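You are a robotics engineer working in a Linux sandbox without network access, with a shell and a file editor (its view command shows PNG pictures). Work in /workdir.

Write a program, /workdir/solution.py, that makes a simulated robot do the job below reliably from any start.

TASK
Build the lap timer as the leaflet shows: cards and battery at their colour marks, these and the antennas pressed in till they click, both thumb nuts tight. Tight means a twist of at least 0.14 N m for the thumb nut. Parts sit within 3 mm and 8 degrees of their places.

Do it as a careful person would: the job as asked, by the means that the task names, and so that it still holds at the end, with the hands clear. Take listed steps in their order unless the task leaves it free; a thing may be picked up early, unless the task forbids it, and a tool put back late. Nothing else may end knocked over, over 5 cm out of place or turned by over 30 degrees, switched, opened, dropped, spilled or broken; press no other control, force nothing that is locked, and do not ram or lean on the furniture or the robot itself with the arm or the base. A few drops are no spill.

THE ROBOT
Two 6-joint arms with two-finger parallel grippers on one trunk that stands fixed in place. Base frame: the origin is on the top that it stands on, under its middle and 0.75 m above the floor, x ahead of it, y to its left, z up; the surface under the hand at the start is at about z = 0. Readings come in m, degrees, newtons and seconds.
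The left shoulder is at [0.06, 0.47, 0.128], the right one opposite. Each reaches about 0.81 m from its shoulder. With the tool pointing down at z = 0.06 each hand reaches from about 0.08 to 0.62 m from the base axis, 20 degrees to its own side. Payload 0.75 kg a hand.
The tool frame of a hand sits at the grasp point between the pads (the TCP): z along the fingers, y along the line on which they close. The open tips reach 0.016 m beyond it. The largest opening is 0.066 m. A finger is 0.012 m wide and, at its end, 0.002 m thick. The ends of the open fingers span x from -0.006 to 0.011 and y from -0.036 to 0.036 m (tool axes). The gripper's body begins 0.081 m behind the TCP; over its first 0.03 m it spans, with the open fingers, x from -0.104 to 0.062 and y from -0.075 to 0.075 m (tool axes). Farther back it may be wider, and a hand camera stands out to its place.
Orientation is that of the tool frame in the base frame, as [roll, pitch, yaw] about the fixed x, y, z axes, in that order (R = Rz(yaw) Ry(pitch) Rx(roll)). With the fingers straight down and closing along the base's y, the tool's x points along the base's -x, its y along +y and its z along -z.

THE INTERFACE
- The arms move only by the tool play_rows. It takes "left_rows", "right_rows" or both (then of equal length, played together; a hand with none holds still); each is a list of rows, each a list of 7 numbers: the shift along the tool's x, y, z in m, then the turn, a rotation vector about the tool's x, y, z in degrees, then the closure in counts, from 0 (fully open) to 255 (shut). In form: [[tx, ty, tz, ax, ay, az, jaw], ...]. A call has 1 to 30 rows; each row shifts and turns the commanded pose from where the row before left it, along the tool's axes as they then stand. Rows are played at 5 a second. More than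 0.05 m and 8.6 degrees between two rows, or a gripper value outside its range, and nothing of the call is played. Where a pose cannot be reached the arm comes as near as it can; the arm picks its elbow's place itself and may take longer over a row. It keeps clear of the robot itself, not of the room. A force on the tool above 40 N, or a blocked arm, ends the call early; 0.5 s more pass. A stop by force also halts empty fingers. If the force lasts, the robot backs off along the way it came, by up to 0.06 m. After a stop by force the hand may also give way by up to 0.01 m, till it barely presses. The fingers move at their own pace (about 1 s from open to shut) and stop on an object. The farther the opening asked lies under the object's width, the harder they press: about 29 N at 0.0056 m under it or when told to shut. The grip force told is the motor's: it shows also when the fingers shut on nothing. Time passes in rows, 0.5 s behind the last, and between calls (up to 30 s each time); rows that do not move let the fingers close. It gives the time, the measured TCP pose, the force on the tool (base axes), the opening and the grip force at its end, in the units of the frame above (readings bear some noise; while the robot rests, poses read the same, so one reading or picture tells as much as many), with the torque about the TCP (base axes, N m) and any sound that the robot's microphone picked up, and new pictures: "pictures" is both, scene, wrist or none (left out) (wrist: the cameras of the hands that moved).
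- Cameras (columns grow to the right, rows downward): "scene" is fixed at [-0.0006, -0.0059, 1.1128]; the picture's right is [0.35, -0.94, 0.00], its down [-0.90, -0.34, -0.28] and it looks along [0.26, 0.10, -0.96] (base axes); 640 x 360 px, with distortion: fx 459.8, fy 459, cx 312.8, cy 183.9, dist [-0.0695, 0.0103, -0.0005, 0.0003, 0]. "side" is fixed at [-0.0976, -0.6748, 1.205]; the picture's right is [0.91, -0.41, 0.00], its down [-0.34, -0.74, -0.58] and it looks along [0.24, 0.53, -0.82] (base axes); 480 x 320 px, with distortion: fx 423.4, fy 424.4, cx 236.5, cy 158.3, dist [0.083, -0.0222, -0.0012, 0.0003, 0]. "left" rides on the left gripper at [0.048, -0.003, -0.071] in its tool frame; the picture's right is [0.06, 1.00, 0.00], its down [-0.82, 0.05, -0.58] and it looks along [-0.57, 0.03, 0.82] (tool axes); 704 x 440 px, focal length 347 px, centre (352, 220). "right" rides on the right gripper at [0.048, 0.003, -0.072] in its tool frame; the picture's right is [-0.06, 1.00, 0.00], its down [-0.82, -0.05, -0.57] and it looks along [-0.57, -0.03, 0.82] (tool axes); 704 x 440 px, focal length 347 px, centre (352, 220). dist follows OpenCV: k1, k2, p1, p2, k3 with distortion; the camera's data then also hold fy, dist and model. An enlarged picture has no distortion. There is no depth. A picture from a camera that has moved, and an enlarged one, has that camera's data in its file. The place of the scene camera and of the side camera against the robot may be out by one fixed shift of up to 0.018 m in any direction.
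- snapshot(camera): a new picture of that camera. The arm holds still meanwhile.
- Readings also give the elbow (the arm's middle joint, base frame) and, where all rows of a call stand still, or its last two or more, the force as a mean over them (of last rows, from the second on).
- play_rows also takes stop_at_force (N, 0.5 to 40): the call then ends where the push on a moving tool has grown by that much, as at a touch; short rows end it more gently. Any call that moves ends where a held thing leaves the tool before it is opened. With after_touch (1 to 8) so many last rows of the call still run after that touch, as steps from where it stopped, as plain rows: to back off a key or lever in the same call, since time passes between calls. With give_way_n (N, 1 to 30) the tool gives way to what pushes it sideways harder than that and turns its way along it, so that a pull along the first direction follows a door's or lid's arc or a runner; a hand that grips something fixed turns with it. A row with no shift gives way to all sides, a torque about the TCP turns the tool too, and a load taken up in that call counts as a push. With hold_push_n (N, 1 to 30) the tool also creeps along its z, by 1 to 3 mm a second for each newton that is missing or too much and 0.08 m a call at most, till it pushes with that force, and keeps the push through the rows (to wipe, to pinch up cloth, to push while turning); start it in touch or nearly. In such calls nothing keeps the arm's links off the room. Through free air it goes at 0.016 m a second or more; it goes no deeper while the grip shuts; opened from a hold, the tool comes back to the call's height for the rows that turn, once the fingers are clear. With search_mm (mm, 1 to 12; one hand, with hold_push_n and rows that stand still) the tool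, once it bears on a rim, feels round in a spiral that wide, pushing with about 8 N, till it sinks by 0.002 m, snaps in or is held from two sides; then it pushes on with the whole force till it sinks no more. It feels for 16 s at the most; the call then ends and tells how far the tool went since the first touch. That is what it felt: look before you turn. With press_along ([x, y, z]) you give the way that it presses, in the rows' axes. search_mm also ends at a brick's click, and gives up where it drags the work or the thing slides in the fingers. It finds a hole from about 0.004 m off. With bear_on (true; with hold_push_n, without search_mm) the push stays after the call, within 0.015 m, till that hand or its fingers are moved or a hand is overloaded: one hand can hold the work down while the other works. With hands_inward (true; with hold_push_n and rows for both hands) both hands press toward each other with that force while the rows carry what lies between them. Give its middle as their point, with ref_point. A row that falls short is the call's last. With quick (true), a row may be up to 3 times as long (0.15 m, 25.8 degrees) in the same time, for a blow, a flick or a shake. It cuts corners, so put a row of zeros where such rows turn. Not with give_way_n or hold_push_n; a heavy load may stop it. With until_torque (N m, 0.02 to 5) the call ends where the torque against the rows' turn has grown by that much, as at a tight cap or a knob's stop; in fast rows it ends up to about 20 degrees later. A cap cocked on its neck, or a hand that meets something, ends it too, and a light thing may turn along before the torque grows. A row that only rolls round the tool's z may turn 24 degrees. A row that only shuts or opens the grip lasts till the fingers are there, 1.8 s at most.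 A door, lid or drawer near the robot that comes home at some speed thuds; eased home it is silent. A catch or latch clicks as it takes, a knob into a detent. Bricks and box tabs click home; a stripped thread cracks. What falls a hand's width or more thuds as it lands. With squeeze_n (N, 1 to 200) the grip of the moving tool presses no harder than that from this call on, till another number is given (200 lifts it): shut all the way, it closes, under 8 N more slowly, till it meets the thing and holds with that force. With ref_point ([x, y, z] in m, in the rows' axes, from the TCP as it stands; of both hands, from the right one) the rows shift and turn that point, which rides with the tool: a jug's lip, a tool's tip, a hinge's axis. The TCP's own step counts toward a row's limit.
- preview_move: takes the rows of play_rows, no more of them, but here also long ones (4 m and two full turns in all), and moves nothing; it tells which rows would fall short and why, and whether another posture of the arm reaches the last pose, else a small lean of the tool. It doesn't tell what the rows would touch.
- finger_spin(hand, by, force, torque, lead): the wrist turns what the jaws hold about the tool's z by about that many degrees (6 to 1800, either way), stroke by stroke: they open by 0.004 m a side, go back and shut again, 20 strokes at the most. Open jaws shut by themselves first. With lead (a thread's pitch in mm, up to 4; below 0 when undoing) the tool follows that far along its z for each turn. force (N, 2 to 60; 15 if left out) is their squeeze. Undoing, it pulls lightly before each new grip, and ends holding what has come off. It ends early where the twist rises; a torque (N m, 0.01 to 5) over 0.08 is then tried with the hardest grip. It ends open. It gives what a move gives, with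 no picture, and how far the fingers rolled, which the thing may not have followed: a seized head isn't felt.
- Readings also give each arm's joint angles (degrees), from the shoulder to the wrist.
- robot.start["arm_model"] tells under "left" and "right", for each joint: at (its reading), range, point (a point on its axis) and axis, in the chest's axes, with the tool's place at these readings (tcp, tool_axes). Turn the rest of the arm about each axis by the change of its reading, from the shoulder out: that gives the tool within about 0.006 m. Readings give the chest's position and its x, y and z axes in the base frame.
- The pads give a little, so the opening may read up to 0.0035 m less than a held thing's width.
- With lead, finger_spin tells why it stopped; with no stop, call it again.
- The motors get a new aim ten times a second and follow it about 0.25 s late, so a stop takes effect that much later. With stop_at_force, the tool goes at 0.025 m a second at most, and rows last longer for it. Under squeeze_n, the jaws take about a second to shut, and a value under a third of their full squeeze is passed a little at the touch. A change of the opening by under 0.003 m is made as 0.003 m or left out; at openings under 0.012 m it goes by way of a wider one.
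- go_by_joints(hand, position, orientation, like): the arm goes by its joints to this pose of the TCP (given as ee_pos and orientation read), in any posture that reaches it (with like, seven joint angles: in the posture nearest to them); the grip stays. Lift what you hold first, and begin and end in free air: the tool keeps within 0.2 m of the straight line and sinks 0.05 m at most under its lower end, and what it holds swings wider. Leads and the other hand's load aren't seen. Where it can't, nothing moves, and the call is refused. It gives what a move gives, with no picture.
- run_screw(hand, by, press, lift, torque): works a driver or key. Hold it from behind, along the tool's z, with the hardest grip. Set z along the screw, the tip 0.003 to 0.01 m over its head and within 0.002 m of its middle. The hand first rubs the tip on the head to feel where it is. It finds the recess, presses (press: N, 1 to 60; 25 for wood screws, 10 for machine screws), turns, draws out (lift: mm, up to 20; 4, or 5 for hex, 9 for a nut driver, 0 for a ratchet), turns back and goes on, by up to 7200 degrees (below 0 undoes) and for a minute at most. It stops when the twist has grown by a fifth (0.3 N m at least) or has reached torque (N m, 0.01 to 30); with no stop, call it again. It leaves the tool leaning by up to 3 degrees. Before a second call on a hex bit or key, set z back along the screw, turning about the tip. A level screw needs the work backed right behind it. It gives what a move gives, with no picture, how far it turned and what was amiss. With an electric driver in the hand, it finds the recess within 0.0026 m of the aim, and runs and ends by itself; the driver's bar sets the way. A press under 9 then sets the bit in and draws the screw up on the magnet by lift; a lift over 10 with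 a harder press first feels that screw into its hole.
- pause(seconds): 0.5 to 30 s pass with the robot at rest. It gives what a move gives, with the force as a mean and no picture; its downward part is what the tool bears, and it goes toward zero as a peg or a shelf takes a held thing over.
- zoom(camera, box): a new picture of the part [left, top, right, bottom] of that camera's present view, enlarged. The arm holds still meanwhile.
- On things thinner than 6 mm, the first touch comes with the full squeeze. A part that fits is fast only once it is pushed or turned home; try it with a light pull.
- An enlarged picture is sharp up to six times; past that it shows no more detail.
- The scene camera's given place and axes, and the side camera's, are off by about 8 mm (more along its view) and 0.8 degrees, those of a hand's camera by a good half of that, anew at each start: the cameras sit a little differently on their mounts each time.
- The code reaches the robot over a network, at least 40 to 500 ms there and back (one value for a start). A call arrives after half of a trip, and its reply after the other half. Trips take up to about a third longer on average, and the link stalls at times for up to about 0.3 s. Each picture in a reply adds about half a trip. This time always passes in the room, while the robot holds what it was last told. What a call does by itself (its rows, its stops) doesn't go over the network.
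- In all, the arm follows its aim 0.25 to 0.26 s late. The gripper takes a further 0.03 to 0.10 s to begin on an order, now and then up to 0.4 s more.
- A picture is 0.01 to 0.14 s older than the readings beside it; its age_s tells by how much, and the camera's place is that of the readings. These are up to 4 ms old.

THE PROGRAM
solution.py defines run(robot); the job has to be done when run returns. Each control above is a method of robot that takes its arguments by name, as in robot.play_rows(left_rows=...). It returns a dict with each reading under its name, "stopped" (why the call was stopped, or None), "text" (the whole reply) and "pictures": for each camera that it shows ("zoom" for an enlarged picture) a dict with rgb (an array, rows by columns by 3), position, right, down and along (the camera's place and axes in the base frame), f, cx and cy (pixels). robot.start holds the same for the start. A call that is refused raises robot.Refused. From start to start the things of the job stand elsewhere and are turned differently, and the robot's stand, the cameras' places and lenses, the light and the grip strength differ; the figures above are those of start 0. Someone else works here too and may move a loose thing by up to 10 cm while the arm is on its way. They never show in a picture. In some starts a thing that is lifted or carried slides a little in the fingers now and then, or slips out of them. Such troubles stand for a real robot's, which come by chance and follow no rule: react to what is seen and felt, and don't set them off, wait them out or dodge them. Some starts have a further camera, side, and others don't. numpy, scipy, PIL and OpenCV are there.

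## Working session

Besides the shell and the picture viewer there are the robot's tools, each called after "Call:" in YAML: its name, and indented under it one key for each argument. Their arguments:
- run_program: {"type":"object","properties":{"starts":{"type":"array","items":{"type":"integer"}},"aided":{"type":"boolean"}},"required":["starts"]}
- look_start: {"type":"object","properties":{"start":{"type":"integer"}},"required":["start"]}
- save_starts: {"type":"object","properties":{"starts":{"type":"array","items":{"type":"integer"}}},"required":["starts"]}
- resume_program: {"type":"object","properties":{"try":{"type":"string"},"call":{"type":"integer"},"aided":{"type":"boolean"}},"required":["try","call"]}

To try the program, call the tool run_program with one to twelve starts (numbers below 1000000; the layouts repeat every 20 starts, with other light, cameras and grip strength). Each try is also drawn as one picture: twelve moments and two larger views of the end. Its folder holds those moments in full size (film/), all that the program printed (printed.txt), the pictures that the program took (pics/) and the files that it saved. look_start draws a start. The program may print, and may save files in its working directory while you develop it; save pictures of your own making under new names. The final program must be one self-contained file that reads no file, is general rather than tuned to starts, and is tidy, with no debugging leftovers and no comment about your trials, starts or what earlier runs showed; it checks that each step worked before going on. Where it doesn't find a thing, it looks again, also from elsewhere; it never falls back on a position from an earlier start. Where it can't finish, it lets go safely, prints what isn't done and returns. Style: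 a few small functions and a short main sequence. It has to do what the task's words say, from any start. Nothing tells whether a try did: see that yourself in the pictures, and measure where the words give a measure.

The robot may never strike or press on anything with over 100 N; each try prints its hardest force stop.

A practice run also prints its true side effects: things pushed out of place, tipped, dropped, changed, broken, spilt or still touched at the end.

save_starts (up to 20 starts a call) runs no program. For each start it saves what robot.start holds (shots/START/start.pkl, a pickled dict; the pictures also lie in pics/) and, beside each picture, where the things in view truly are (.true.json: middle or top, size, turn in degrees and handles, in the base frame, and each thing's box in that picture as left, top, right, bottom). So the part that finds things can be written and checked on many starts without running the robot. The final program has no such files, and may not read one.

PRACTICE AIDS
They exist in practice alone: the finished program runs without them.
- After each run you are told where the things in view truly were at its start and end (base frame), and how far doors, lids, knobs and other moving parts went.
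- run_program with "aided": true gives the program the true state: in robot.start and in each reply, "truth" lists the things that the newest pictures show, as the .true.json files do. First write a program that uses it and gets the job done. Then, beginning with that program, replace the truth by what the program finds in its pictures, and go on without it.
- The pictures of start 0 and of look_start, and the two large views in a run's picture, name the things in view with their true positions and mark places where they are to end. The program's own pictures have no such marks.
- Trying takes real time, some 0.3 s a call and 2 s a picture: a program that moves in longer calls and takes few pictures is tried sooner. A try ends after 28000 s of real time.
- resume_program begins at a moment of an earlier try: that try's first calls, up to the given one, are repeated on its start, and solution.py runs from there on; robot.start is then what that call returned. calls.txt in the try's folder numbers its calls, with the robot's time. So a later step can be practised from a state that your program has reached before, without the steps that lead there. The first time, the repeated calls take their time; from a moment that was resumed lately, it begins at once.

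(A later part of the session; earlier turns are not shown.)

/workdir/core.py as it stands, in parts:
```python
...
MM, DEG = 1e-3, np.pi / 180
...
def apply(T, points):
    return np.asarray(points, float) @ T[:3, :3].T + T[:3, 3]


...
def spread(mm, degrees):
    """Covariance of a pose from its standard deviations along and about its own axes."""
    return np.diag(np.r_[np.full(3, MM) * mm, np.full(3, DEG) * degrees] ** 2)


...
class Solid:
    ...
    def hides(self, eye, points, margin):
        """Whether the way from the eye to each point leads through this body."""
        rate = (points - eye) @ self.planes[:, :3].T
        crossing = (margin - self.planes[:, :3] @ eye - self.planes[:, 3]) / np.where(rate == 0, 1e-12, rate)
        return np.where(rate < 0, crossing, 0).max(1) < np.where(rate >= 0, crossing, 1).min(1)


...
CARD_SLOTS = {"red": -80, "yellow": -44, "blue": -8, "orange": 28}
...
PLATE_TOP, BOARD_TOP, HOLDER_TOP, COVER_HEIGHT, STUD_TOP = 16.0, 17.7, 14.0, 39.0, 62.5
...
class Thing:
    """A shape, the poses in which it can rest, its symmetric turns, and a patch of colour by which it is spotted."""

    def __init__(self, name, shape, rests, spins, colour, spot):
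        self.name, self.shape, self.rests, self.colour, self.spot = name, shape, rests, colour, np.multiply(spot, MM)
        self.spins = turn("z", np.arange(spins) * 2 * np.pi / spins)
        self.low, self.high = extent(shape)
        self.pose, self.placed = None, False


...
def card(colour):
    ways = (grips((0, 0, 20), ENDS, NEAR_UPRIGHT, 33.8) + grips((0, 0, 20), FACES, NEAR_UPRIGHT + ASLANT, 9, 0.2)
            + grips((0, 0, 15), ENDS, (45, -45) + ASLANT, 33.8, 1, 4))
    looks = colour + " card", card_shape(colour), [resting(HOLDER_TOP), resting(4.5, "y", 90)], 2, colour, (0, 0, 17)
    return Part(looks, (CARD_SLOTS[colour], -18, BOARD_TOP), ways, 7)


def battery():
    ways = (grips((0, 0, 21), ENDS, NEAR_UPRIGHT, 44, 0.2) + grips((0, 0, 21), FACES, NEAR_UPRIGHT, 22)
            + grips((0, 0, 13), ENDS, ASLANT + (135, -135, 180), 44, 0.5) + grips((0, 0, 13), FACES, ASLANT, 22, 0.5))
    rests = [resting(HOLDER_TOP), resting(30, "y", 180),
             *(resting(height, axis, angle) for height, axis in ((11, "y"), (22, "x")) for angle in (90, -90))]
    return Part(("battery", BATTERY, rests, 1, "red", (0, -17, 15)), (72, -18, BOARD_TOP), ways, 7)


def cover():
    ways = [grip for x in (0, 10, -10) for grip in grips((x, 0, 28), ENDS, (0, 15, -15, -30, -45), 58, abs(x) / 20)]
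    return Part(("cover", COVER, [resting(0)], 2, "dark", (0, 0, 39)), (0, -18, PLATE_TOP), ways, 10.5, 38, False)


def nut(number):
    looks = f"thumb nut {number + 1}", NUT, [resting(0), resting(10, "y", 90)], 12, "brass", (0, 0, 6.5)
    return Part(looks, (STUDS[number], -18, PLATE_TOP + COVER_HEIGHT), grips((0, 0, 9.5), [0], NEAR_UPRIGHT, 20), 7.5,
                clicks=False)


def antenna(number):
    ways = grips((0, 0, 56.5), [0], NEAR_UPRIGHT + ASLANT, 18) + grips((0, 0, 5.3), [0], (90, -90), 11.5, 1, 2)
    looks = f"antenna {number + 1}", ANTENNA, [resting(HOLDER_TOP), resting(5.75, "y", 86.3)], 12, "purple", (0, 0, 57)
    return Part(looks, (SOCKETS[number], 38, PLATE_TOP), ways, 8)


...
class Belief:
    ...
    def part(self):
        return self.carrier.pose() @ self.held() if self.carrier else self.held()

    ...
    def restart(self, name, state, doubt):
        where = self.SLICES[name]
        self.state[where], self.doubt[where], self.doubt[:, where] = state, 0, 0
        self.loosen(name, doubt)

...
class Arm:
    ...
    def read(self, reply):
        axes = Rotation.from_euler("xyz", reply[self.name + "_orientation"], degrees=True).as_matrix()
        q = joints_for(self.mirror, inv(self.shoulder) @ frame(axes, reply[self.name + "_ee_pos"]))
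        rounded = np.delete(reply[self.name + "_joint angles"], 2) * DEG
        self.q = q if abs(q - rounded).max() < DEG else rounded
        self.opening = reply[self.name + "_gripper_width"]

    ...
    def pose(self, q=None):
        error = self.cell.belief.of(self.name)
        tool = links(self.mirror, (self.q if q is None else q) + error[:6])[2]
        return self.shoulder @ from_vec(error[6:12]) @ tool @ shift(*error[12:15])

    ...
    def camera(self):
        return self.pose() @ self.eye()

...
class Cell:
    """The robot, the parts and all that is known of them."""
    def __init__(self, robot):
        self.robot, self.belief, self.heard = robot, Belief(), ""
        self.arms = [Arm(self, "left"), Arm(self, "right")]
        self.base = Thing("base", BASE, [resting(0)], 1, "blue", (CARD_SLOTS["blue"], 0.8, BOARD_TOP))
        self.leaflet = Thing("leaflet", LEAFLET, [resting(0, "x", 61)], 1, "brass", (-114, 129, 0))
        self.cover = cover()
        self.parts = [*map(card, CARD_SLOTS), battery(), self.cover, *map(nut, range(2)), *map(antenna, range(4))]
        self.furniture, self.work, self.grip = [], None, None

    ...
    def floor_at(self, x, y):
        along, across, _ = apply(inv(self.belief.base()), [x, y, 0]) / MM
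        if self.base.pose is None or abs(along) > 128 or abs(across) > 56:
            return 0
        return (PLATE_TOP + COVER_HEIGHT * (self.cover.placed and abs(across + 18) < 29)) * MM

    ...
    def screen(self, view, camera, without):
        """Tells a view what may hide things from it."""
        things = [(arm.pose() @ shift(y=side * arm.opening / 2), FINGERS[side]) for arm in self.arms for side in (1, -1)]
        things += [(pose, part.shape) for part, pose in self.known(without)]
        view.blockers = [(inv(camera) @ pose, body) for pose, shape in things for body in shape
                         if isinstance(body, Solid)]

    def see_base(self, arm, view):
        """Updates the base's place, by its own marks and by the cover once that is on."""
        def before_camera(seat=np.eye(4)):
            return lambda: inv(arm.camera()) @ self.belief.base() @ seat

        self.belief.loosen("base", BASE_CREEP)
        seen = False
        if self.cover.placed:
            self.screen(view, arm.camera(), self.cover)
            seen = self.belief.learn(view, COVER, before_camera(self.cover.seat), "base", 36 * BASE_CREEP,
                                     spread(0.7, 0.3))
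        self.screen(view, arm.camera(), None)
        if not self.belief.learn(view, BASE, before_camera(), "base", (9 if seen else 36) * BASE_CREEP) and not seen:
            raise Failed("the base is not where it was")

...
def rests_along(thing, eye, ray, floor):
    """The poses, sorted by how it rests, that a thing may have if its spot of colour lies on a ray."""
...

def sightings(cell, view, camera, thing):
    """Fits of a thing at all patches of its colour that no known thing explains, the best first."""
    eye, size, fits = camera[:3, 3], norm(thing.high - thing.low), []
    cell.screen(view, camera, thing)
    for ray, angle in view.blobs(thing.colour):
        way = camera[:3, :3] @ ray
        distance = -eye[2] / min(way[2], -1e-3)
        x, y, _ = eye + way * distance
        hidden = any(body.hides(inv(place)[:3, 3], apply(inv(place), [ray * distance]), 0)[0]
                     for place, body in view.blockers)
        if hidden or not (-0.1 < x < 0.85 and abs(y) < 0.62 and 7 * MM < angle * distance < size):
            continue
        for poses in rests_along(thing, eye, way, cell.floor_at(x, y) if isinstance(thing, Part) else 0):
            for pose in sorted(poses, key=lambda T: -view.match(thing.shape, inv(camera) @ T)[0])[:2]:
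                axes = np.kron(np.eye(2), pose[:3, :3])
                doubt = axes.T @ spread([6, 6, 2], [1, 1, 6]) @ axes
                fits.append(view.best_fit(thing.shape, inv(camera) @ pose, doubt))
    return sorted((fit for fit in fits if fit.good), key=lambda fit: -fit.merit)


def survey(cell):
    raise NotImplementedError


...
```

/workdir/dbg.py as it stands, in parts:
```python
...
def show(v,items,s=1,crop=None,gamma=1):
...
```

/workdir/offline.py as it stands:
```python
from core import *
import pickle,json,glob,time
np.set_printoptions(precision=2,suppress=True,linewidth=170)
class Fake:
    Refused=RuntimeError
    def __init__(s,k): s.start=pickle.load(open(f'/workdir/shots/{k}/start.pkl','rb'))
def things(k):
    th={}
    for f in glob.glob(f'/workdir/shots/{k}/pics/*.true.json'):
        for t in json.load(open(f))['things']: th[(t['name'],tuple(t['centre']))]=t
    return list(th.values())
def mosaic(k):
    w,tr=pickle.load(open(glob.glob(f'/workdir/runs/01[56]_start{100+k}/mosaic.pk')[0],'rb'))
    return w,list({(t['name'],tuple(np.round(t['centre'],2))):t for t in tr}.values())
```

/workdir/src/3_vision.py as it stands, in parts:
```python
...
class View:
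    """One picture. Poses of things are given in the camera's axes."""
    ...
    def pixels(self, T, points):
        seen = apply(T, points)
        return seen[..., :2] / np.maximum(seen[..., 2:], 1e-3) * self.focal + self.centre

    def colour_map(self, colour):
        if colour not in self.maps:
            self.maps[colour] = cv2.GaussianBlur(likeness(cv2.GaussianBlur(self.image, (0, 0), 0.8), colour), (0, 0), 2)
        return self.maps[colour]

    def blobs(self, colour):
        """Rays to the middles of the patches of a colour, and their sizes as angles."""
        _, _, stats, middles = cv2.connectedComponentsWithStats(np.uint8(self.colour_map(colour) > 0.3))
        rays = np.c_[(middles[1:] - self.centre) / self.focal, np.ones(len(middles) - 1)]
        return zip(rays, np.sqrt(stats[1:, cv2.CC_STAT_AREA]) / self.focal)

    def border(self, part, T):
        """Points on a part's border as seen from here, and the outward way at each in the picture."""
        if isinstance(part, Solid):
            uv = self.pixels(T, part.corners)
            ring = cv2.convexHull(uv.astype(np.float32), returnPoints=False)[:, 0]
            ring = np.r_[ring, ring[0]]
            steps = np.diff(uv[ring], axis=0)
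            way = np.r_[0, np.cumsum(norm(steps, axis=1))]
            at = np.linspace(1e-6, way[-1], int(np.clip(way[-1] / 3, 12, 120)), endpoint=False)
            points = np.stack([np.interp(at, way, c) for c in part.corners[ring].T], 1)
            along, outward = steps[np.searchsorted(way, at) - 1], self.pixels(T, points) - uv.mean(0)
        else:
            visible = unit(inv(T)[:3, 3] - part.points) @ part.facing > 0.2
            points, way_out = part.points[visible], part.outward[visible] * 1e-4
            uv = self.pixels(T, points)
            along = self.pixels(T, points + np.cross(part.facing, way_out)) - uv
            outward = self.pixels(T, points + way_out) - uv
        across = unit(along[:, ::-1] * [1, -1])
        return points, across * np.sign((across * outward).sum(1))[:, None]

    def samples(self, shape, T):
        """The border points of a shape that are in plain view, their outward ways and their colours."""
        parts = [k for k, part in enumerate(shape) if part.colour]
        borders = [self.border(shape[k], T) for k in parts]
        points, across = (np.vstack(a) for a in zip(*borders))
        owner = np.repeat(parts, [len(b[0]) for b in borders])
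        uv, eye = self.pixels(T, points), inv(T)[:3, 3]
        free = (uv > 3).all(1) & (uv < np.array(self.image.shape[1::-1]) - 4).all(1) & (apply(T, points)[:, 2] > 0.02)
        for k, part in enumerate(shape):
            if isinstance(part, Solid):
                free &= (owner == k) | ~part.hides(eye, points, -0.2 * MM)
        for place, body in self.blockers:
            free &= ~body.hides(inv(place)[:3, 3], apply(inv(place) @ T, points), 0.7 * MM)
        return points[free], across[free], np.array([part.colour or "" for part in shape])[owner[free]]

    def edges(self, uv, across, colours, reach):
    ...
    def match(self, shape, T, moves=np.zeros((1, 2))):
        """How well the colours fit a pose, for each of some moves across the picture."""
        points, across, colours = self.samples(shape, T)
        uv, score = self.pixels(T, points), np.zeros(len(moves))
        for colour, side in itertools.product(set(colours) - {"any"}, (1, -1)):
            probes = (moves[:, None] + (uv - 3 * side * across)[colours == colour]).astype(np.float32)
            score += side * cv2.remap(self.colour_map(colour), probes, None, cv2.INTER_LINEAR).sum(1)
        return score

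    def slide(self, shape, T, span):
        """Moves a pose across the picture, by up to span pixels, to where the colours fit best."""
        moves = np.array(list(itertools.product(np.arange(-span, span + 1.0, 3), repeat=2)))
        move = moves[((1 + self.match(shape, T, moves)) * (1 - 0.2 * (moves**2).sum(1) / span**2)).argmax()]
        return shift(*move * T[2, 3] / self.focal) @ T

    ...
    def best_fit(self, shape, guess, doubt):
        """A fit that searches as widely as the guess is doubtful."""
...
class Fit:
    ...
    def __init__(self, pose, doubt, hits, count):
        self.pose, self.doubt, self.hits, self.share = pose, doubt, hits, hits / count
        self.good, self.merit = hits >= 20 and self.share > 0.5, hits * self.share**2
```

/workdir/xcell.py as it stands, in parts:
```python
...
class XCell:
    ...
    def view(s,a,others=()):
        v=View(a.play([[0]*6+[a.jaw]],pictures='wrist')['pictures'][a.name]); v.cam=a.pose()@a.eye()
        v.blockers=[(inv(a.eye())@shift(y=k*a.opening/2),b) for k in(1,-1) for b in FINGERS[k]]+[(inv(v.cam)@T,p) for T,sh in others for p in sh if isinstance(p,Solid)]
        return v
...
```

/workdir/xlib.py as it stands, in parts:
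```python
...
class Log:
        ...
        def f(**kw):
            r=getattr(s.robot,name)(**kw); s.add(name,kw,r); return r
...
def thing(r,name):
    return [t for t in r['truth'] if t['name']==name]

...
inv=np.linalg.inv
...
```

View /workdir/v/a.png

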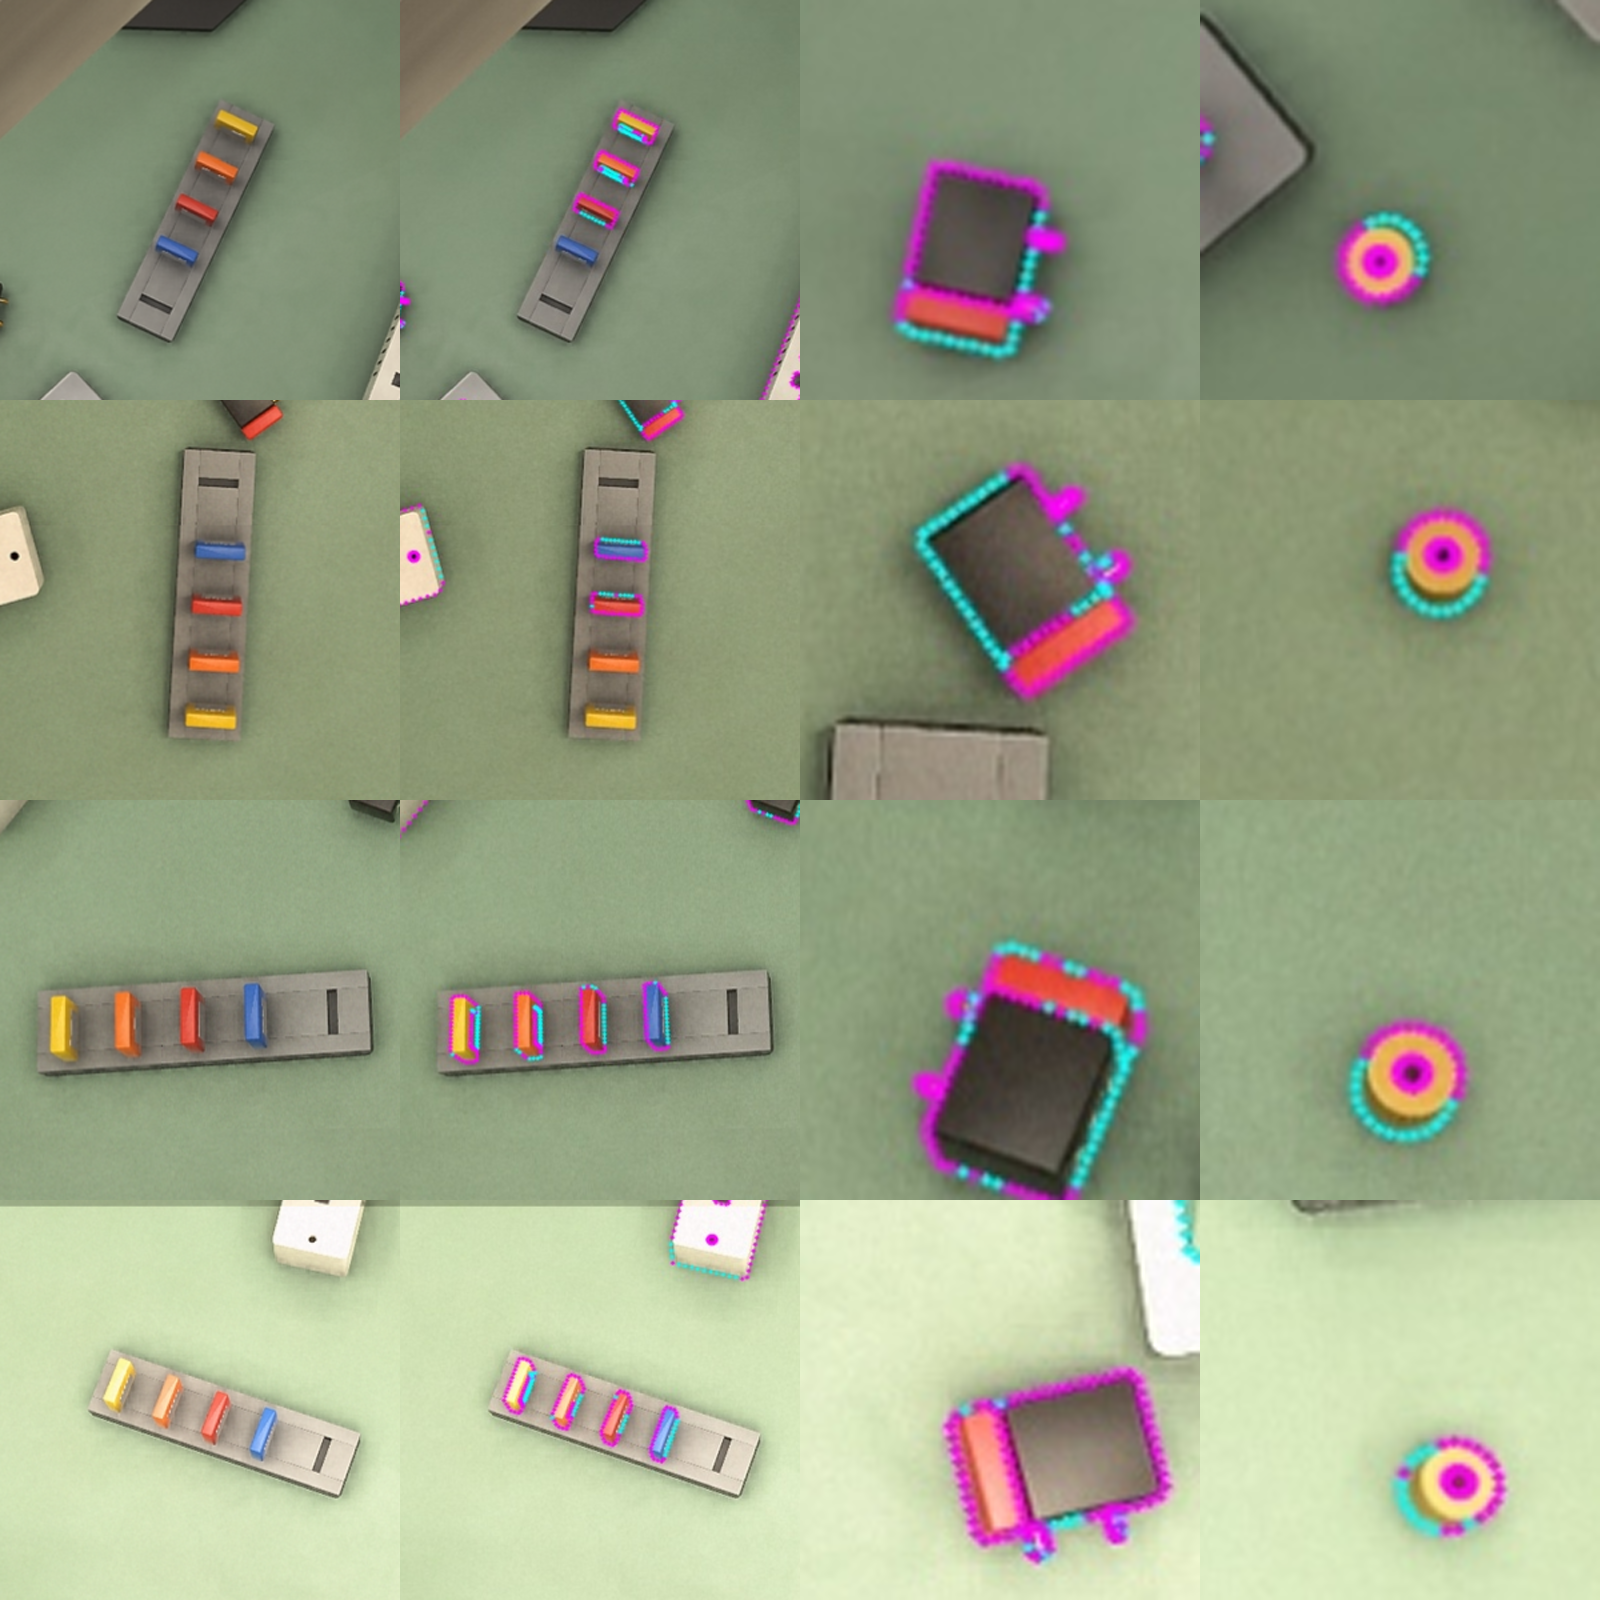

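```bash
cd /workdir && python3 - <<'E'
p='src/3_vision.py'; s=open(p).read()
s=s.replace("@ part.facing > 0.2","@ part.facing > 0.3")
s=s.replace('''        for place, body in self.blockers:
            free &= ~body.hides(inv(place)[:3, 3], apply(inv(place) @ T, points), 0.7 * MM)
        return points[free], across[free], np.array([part.colour or "" for part in shape])[owner[free]]
''','''        free &= ~self.hidden(apply(T, points))
        return points[free], across[free], np.array([part.colour or "" for part in shape])[owner[free]]
''')
s=s.replace('''    def colour_map(''','''    def screen(self, things):
        """Takes note of the poses and shapes of what may hide things."""
        self.blockers = [(inv(T), body, self.pixels(T, body.corners)) for T, shape in things for body in shape
                         if isinstance(body, Solid)]

    def hidden(self, points):
        uv, hidden = self.pixels(np.eye(4), points), np.zeros(len(points), bool)
        for back, body, corners in self.blockers:
            near = ((uv > corners.min(0) - 4) & (uv < corners.max(0) + 4)).all(1)
            if near.any():
                hidden[near] |= body.hides(back[:3, 3], apply(back, points[near]), 0.7 * MM)
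        return hidden

    def colour_map(''')
s=s.replace('''for each of some moves across the picture."""''','''for each of some moves across the picture, and the most they could."""''')
s=s.replace('''        return score

''','''        return score, (colours != "any").sum()

''')
s=s.replace("(1 + self.match(shape, T, moves))","(1 + self.match(shape, T, moves)[0])")
s=s.replace("self.good, self.merit = hits >= 20 and self.share > 0.5, hits * self.share**2","self.good = hits >= 24 and self.share > 0.5")
open(p,'w').write(s)
p='src/7_cell.py'; s=open(p).read()
a=s.index('        view.blockers = '); b=s.index('    def see_base')
s=s[:a]+'''        view.screen([(inv(camera) @ pose, shape) for pose, shape in things])

'''+s[b:]
s=s.replace('"blue", (CARD_SLOTS["blue"], 0.8, BOARD_TOP))','("blue", 14, CARD_SLOTS["blue"], 0.8, BOARD_TOP))').replace('"brass", (-114, 129, 0))','("brass", 20, -114, 129, 0))')
open(p,'w').write(s)
p='src/4_parts.py'; s=open(p).read()
s=s.replace('''and a patch of colour by which it is spotted."""

    def __init__(self, name, shape, rests, spins, colour, spot):
        self.name, self.shape, self.rests, self.colour, self.spot = name, shape, rests, colour, np.multiply(spot, MM)
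''','''and its spot: colour, size, x, y, z."""

    def __init__(self, name, shape, rests, spins, spot):
        self.name, self.shape, self.rests = name, shape, rests
        self.colour, self.spot_size, self.spot = spot[0], spot[1] * MM, np.multiply(spot[2:], MM)
''')
s=s.replace('colour, (0, 0, 17)','(colour, 22, 0, 0, 17)').replace('"red", (0, -17, 15)','("red", 21, 0, -17, 15)').replace('"dark", (0, 0, 39)','("dark", 58, 0, 0, 39)').replace('"brass", (0, 0, 6.5)','("brass", 19, 0, 0, 6.5)').replace('"purple", (0, 0, 57)','("purple", 19, 0, 0, 57)')
open(p,'w').write(s)
p='src/8_finding.py'; s=open(p).read()
a=s.index('def sightings'); b=s.index('def survey')
s=s[:a]+'''def find(cell, view, camera, thing):
    """A thing's pose before the camera, from the spots of its colour that no known thing explains; or None."""
    def merit(T):
        score, most = view.match(thing.shape, T)
        return score[0] - 0.2 * most

    def refined(T):
        axes = np.kron(np.eye(2), (camera @ T)[:3, :3])
        return view.best_fit(thing.shape, T, axes.T @ spread([6, 6, 2], [1, 1, 6]) @ axes).pose

    eye, guesses = camera[:3, 3], []
    cell.screen(view, camera, thing)
    for ray, angle in view.blobs(thing.colour):
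        way = camera[:3, :3] @ ray
        distance = -eye[2] / min(way[2], -1e-3)
        x, y, _ = eye + way * distance
        if (-0.1 < x < 0.85 and abs(y) < 0.62 and 0.55 < angle * distance / thing.spot_size < 1.9
                and not view.hidden(ray[None] * distance)[0]):
            floor = cell.floor_at(x, y) if isinstance(thing, Part) else 0
            guesses += [max(inv(camera) @ poses, key=merit) for poses in rests_along(thing, eye, way, floor)]
    global DBG
    DBG = sorted(map(refined, sorted(guesses, key=merit)[-5:]), key=merit)[::-1]
    return DBG[0] if DBG else None


'''+s[b:]
open(p,'w').write(s)
E
python3 build.py; cat > t2.py <<'E'
from offline import *
import core
from dbg import show
import sys
R={}
for k in map(int,sys.argv[1:]):
    w,tr=mosaic(k); v=View(w); cell=Cell(Fake(k)); cam=v.told_pose; out=[]; items=[]; t0=time.time()
    for th in [cell.leaflet,cell.base,*cell.parts]:
        T=find(cell,v,cam,th); F=core.DBG
        if T is None: out.append(f'{th.name}:NONE'); continue
        th.pose=cam@T
        if th is cell.base: cell.belief.restart('base',[*th.pose[:2,3],np.arctan2(th.pose[1,0],th.pose[0,0])],0); off=th.pose[:2,3]-[t for t in tr if t['name']=='timer base'][0]['centre'][:2]
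        c=apply(th.pose,(th.low+th.high)/2); nm=th.name.split()[-1] if 'card' in th.name else th.name.rstrip(' 1234')
        d=min([norm(c[:2]-t['centre'][:2]-(0 if th is cell.leaflet else off)) for t in tr if nm in t['name'] and 'holder' not in t['name']]+[9])
        others=[f for f in F if norm(f[:3,3]-T[:3,3])>.02 or abs(f[:3,2]@T[:3,2])<.8 or (nm=='battery' and f[:3,2]@T[:3,2]<.8)]
        def m(T): a,b=v.match(th.shape,T); return f"{a[0]-.2*b:.0f}/{a[0]/max(b,1):.2f}"
        out.append(f"{th.name[:2]}{'' if th.pose[2,2]>.9 else '_'}{'!%.0fmm'%(d*1000) if d>(.04 if th is cell.leaflet else .007) else ''} {m(T)}"+(f"[{m(others[0])}]" if others and th.name not in('antenna 1','antenna 2','antenna 3','thumb nut 1') else ''))
        items.append((th.shape,T))
    print(k,f'{time.time()-t0:.0f}s','|'.join(out),flush=True); v.blockers=[]; cv2.imwrite(f'v/f{k}.jpg',show(v,items))
E
export OMP_NUM_THREADS=1; python3 t2.py 0 1 2 3 4 5 6 7 8 9 > /tmp/a & python3 t2.py 10 11 12 13 14 15 16 17 18 19 > /tmp/b; wait; cat /tmp/a /tmp/b
```

```text
0 9s le_ 114/0.64[0/0.00]|ba 101/0.42[-13/0.17]|re 13/0.69[12/0.48]|ye 14/0.67[2/0.31]|bl!254mm 2/0.29[1/0.27]|or 15/0.72[10/0.35]|ba_ 24/0.51[14/0.40]|co 113/0.63[-26/0.05]|th 13/0.83|th 13/0.80[11/0.75]|an 16/0.68|an 15/0.66|an 13/0.66|an 11/0.63[9/0.74]
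1 10s le_ 73/0.53[0/0.00]|ba 186/0.60[-15/0.17]|re 19/0.70[13/0.56]|ye 18/0.65[3/0.27]|bl 19/0.70[-1/0.17]|or 19/0.70[-1/0.19]|ba_ 38/0.66[29/0.52]|co!156mm -33/0.08[-35/0.04]|th 15/0.78|th 14/0.77[14/0.76]|an 27/0.73|an 23/0.71|antenna 3:NONE|antenna 4:NONE
2 9s le_ 48/0.39[4/0.28]|ba 170/0.56[-31/0.14]|re 15/0.72[5/0.37]|ye 14/0.66[5/0.35]|bl 14/0.68[1/0.24]|or 16/0.72[2/0.27]|ba_ 15/0.38[9/0.32]|co 82/0.58[-52/0.00]|th 13/0.80|th 13/0.80[11/0.73]|an 19/0.68|an 19/0.67|an 17/0.62|antenna 4:NONE
3 9s le_!219mm 0/0.00[0/0.00]|ba 133/0.46[-24/0.15]|re 19/0.48[6/0.38]|ye 19/0.48[13/0.39]|bl 21/0.63[13/0.39]|or 19/0.48[14/0.41]|ba_ 26/0.54[21/0.46]|co!750mm -28/0.08[-30/0.02]|th_!359mm 6/0.48|th_!162mm 6/0.47[4/0.40]|an 19/0.70|an 17/0.68|an 11/0.66|antenna 4:NONE
4 12s le_ 61/0.44[17/0.60]|ba 170/0.57[2/0.21]|re 17/0.71[11/0.35]|ye 13/0.58[8/0.46]|bl 16/0.69[6/0.61]|or 16/0.67[7/0.42]|ba!182mm 6/0.31[2/0.24]|co!48mm -9/0.16[-16/0.14]|th 15/0.81|th 14/0.80[13/0.75]|an 22/0.71|an 20/0.68|an 19/0.70|an 12/0.67[9/0.78]
5 10s le_ 68/0.53[0/0.00]|ba 182/0.56[-5/0.19]|re 17/0.75[6/0.39]|ye 17/0.74[5/0.35]|bl 17/0.74[1/0.23]|or 18/0.77[3/0.30]|ba_ 36/0.66[27/0.53]|co!364mm -40/0.01[-41/0.04]|th 13/0.81|th 13/0.80[12/0.79]|an 22/0.71|an 22/0.71|an 21/0.72|an 21/0.72[10/0.50]
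6 9s le_ 59/0.47[0/0.00]|ba 160/0.53[-7/0.19]|re 18/0.64[14/0.57]|ye 22/0.49[3/0.24]|bl 16/0.62[9/0.32]|or 22/0.49[4/0.25]|ba_ 44/0.66[35/0.60]|co!808mm -24/0.03[-40/-0.00]|th_!163mm 10/0.57|th_!174mm 9/0.56[6/0.41]|an 31/0.72|an 27/0.73|an 23/0.70|antenna 4:NONE
7 9s le_ 73/0.58[5/0.24]|ba 170/0.53[-15/0.17]|re 19/0.48[11/0.57]|ye 17/0.45[8/0.33]|bl 19/0.48[13/0.39]|or 16/0.44[7/0.31]|ba_ 25/0.51[19/0.47]|co!260mm -32/0.07[-41/0.04]|th!281mm 6/0.46|th_!261mm 4/0.39[4/0.37]|an 14/0.67|an 14/0.66|an 14/0.66|an 13/0.65[8/0.38]
8 10s le_ 48/0.39[0/0.00]|ba 151/0.50[-24/0.15]|re 26/0.54[11/0.49]|ye 24/0.51[12/0.36]|bl 26/0.54[18/0.43]|or 25/0.52[12/0.36]|ba_ 39/0.65[29/0.51]|co!721mm -25/0.03[-33/0.04]|th_!169mm 7/0.48|th_!137mm 6/0.43[6/0.42]|an 26/0.72|an 25/0.71|an 25/0.73|an 24/0.71[8/0.34]
9 11s le_ 60/0.57[14/0.56]|ba 201/0.59[-15/0.17]|re 20/0.69[12/0.51]|ye 19/0.67[4/0.28]|bl 20/0.72[2/0.25]|or 20/0.70[5/0.29]|ba_ 39/0.59[30/0.52]|co!36mm -10/0.16[-34/0.07]|th 15/0.79|th 15/0.74[13/0.68]|an 27/0.69|an 26/0.71|an 26/0.65|an 25/0.69[11/0.43]
10 12s le_ 64/0.47[0/0.00]|ba 199/0.59[-8/0.18]|re 19/0.68[7/0.38]|ye 18/0.64[7/0.38]|bl 18/0.66[6/0.35]|or 20/0.69[7/0.37]|ba_ 29/0.52[22/0.43]|co!355mm -35/0.07[-36/0.05]|th 17/0.79|th 16/0.78[13/0.69]|an 28/0.70|an 27/0.71|an 27/0.67|an 26/0.71[12/0.48]
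11 11s le_ 46/0.45[0/0.00]|ba 202/0.60[-13/0.17]|re 21/0.75[4/0.31]|ye 18/0.65[3/0.28]|bl 19/0.71[2/0.23]|or 19/0.69[3/0.27]|ba_ 32/0.57[22/0.44]|co!35mm -18/0.13[-32/0.04]|th 15/0.77|th 14/0.77[14/0.77]|an 27/0.70|antenna 2:NONE|antenna 3:NONE|antenna 4:NONE
12 11s le_ 52/0.41[0/0.32]|ba 214/0.62[-3/0.19]|re 19/0.67[16/0.58]|ye!8mm 19/0.65[3/0.27]|bl 19/0.66[4/0.29]|or 20/0.68[4/0.29]|ba_ 37/0.57[28/0.50]|co!9mm 124/0.67[-35/0.06]|th_ 16/0.79|th 15/0.73[15/0.73]|an 28/0.70|an 28/0.69|an 27/0.69|an 27/0.70[16/0.53]
13 9s le_ 69/0.47[0/0.00]|ba 155/0.50[-16/0.17]|re 19/0.66[14/0.55]|ye 24/0.51[7/0.36]|bl 17/0.61[6/0.34]|or 27/0.60[6/0.36]|ba_ 38/0.62[28/0.49]|co!522mm -46/0.03|th 16/0.75|th_!272mm 9/0.51[9/0.51]|an 26/0.73|an 25/0.71|an 23/0.72|an 22/0.70[9/0.37]
14 10s le_ 91/0.68[0/0.00]|ba 143/0.48[-16/0.17]|re 19/0.67[14/0.55]|ye 18/0.63[1/0.22]|bl 18/0.65[5/0.26]|or 19/0.67[4/0.25]|ba_ 44/0.66[34/0.57]|co!19mm 99/0.57[-40/0.05]|th 16/0.78|th 15/0.77[15/0.76]|an 30/0.76|an 30/0.75|an 29/0.75|an 29/0.74[13/0.45]
15 8s le_ 66/0.56[0/0.00]|ba 185/0.56[-10/0.18]|re 20/0.66[13/0.50]|ye 28/0.54[12/0.34]|bl 17/0.59[8/0.30]|or 26/0.53[9/0.31]|ba_ 44/0.66[33/0.53]|co!531mm -27/0.04[-38/0.02]|th 16/0.70|th 16/0.73[16/0.73]|an 32/0.75|antenna 2:NONE|antenna 3:NONE|antenna 4:NONE
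16 10s le_ 53/0.46[10/0.41]|ba 148/0.49[-16/0.17]|re 17/0.76[8/0.55]|ye 18/0.80[5/0.37]|bl 13/0.76[2/0.27]|or 18/0.78[2/0.28]|ba_ 32/0.63[24/0.50]|co!387mm -43/0.04[-45/0.03]|th 13/0.80|th_!255mm 5/0.45[4/0.39]|an 21/0.73|an 20/0.72|an 20/0.72|an 20/0.72[7/0.33]
17 9s le_ 49/0.39[0/0.00]|ba 143/0.48[-8/0.18]|re 15/0.61[9/0.45]|ye!7mm 18/0.44[12/0.37]|bl 13/0.56[6/0.39]|or 20/0.48[7/0.40]|ba 30/0.66[24/0.48]|co!145mm -32/0.04[-50/0.01]|th_!225mm 7/0.48|th_!187mm 6/0.43[5/0.38]|an 28/0.74|an 28/0.74|an 26/0.73|an 25/0.70[9/0.37]
18 11s le_ 30/0.32[0/0.00]|ba 174/0.54[-15/0.17]|re 18/0.72[8/0.54]|ye!7mm 16/0.42[4/0.31]|bl 14/0.61[5/0.27]|or 17/0.69[1/0.22]|ba_!7mm 33/0.60[23/0.46]|co!49mm -29/0.09[-32/0.06]|th 14/0.82|th!7mm 8/0.56[5/0.44]|an!9mm 22/0.68|an!9mm 20/0.68|an!7mm 20/0.68|an 19/0.69[7/0.37]
19 9s le_ 43/0.38[2/0.25]|ba 126/0.45[-2/0.20]|re 17/0.75[11/0.54]|ye 13/0.59[5/0.35]|bl 17/0.72[1/0.25]|or 18/0.75[2/0.25]|ba_ 28/0.52[19/0.43]|cover:NONE|th 15/0.79|th 13/0.76[13/0.77]|an 25/0.71|an 25/0.70|an 24/0.71|an 22/0.70[10/0.46]
```

```bash
cd /workdir && cat > t3.py <<'E'
from offline import *
crops=[]
for k in range(20):
    w,tr=mosaic(k); v=View(w); cam=v.told_pose; s=''
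    cell=Cell(Fake(k)); T=find(cell,v,cam,cell.base); off=np.r_[(cam@T)[:2,3]-[t for t in tr if t['name']=='timer base'][0]['centre'][:2],0]
    for nm,col,dz in(('thumb nut','brass',.006),('antenna','purple',.028),('timer battery','red',0)):
        s+=' '+nm[-3:]
        for t in [t for t in tr if t['name']==nm]:
            p=apply(inv(cam),np.array(t['centre'])+off+[0,0,dz]); B=list(v.blobs(col)); ray,a=min(B,key=lambda b:norm(b[0]*p[2]-p))
            s+=f' {a*p[2]*1000:.0f}'+('' if norm(ray*p[2]-p)<.02 else '?')
            if nm=='thumb nut': crops.append(cv2.resize(cv2.getRectSubPix(w['rgb'],(50,50),tuple(map(float,v.pixels(np.eye(4),p))))[:,:,::-1],(150,150)))
    print(k,s)
cv2.imwrite('v/a.png',np.vstack([np.hstack(crops[i:i+10]) for i in range(0,40,10)]))
E
python3 t3.py
```

```text
0  nut 21 21 nna 18 18 18 18 ery 22
1  nut 20 20 nna 19 19 19 19 ery 21
2  nut 20 21 nna 18 18 19 19 ery 20
3  nut 5 5 nna 18 18 18 18 ery 20
4  nut 21 21 nna 18 18 18 19 ery 21
5  nut 20 20 nna 19 19 19 19 ery 21
6  nut 6 8 nna 18 18 19 19 ery 21
7  nut 14 6 nna 17 18 18 18 ery 23
8  nut 8 14 nna 18 18 18 18 ery 20
9  nut 19 19 nna 19 19 19 19 ery 20
10  nut 20 20 nna 18 18 19 19 ery 20
11  nut 21 22 nna 19 19 19 19 ery 20
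12  nut 20 20 nna 19 19 19 19 ery 21
13  nut 19 8 nna 17 18 18 18 ery 22
14  nut 20 20 nna 19 19 19 19 ery 24
15  nut 19 20 nna 19 19 19 19 ery 23
16  nut 20 13 nna 19 18 19 19 ery 21
17  nut 7 7 nna 19 19 19 20 ery 20?
18  nut 20 19 nna 18 18 18 18 ery 21
19  nut 20 21 nna 18 19 19 19 ery 21
```

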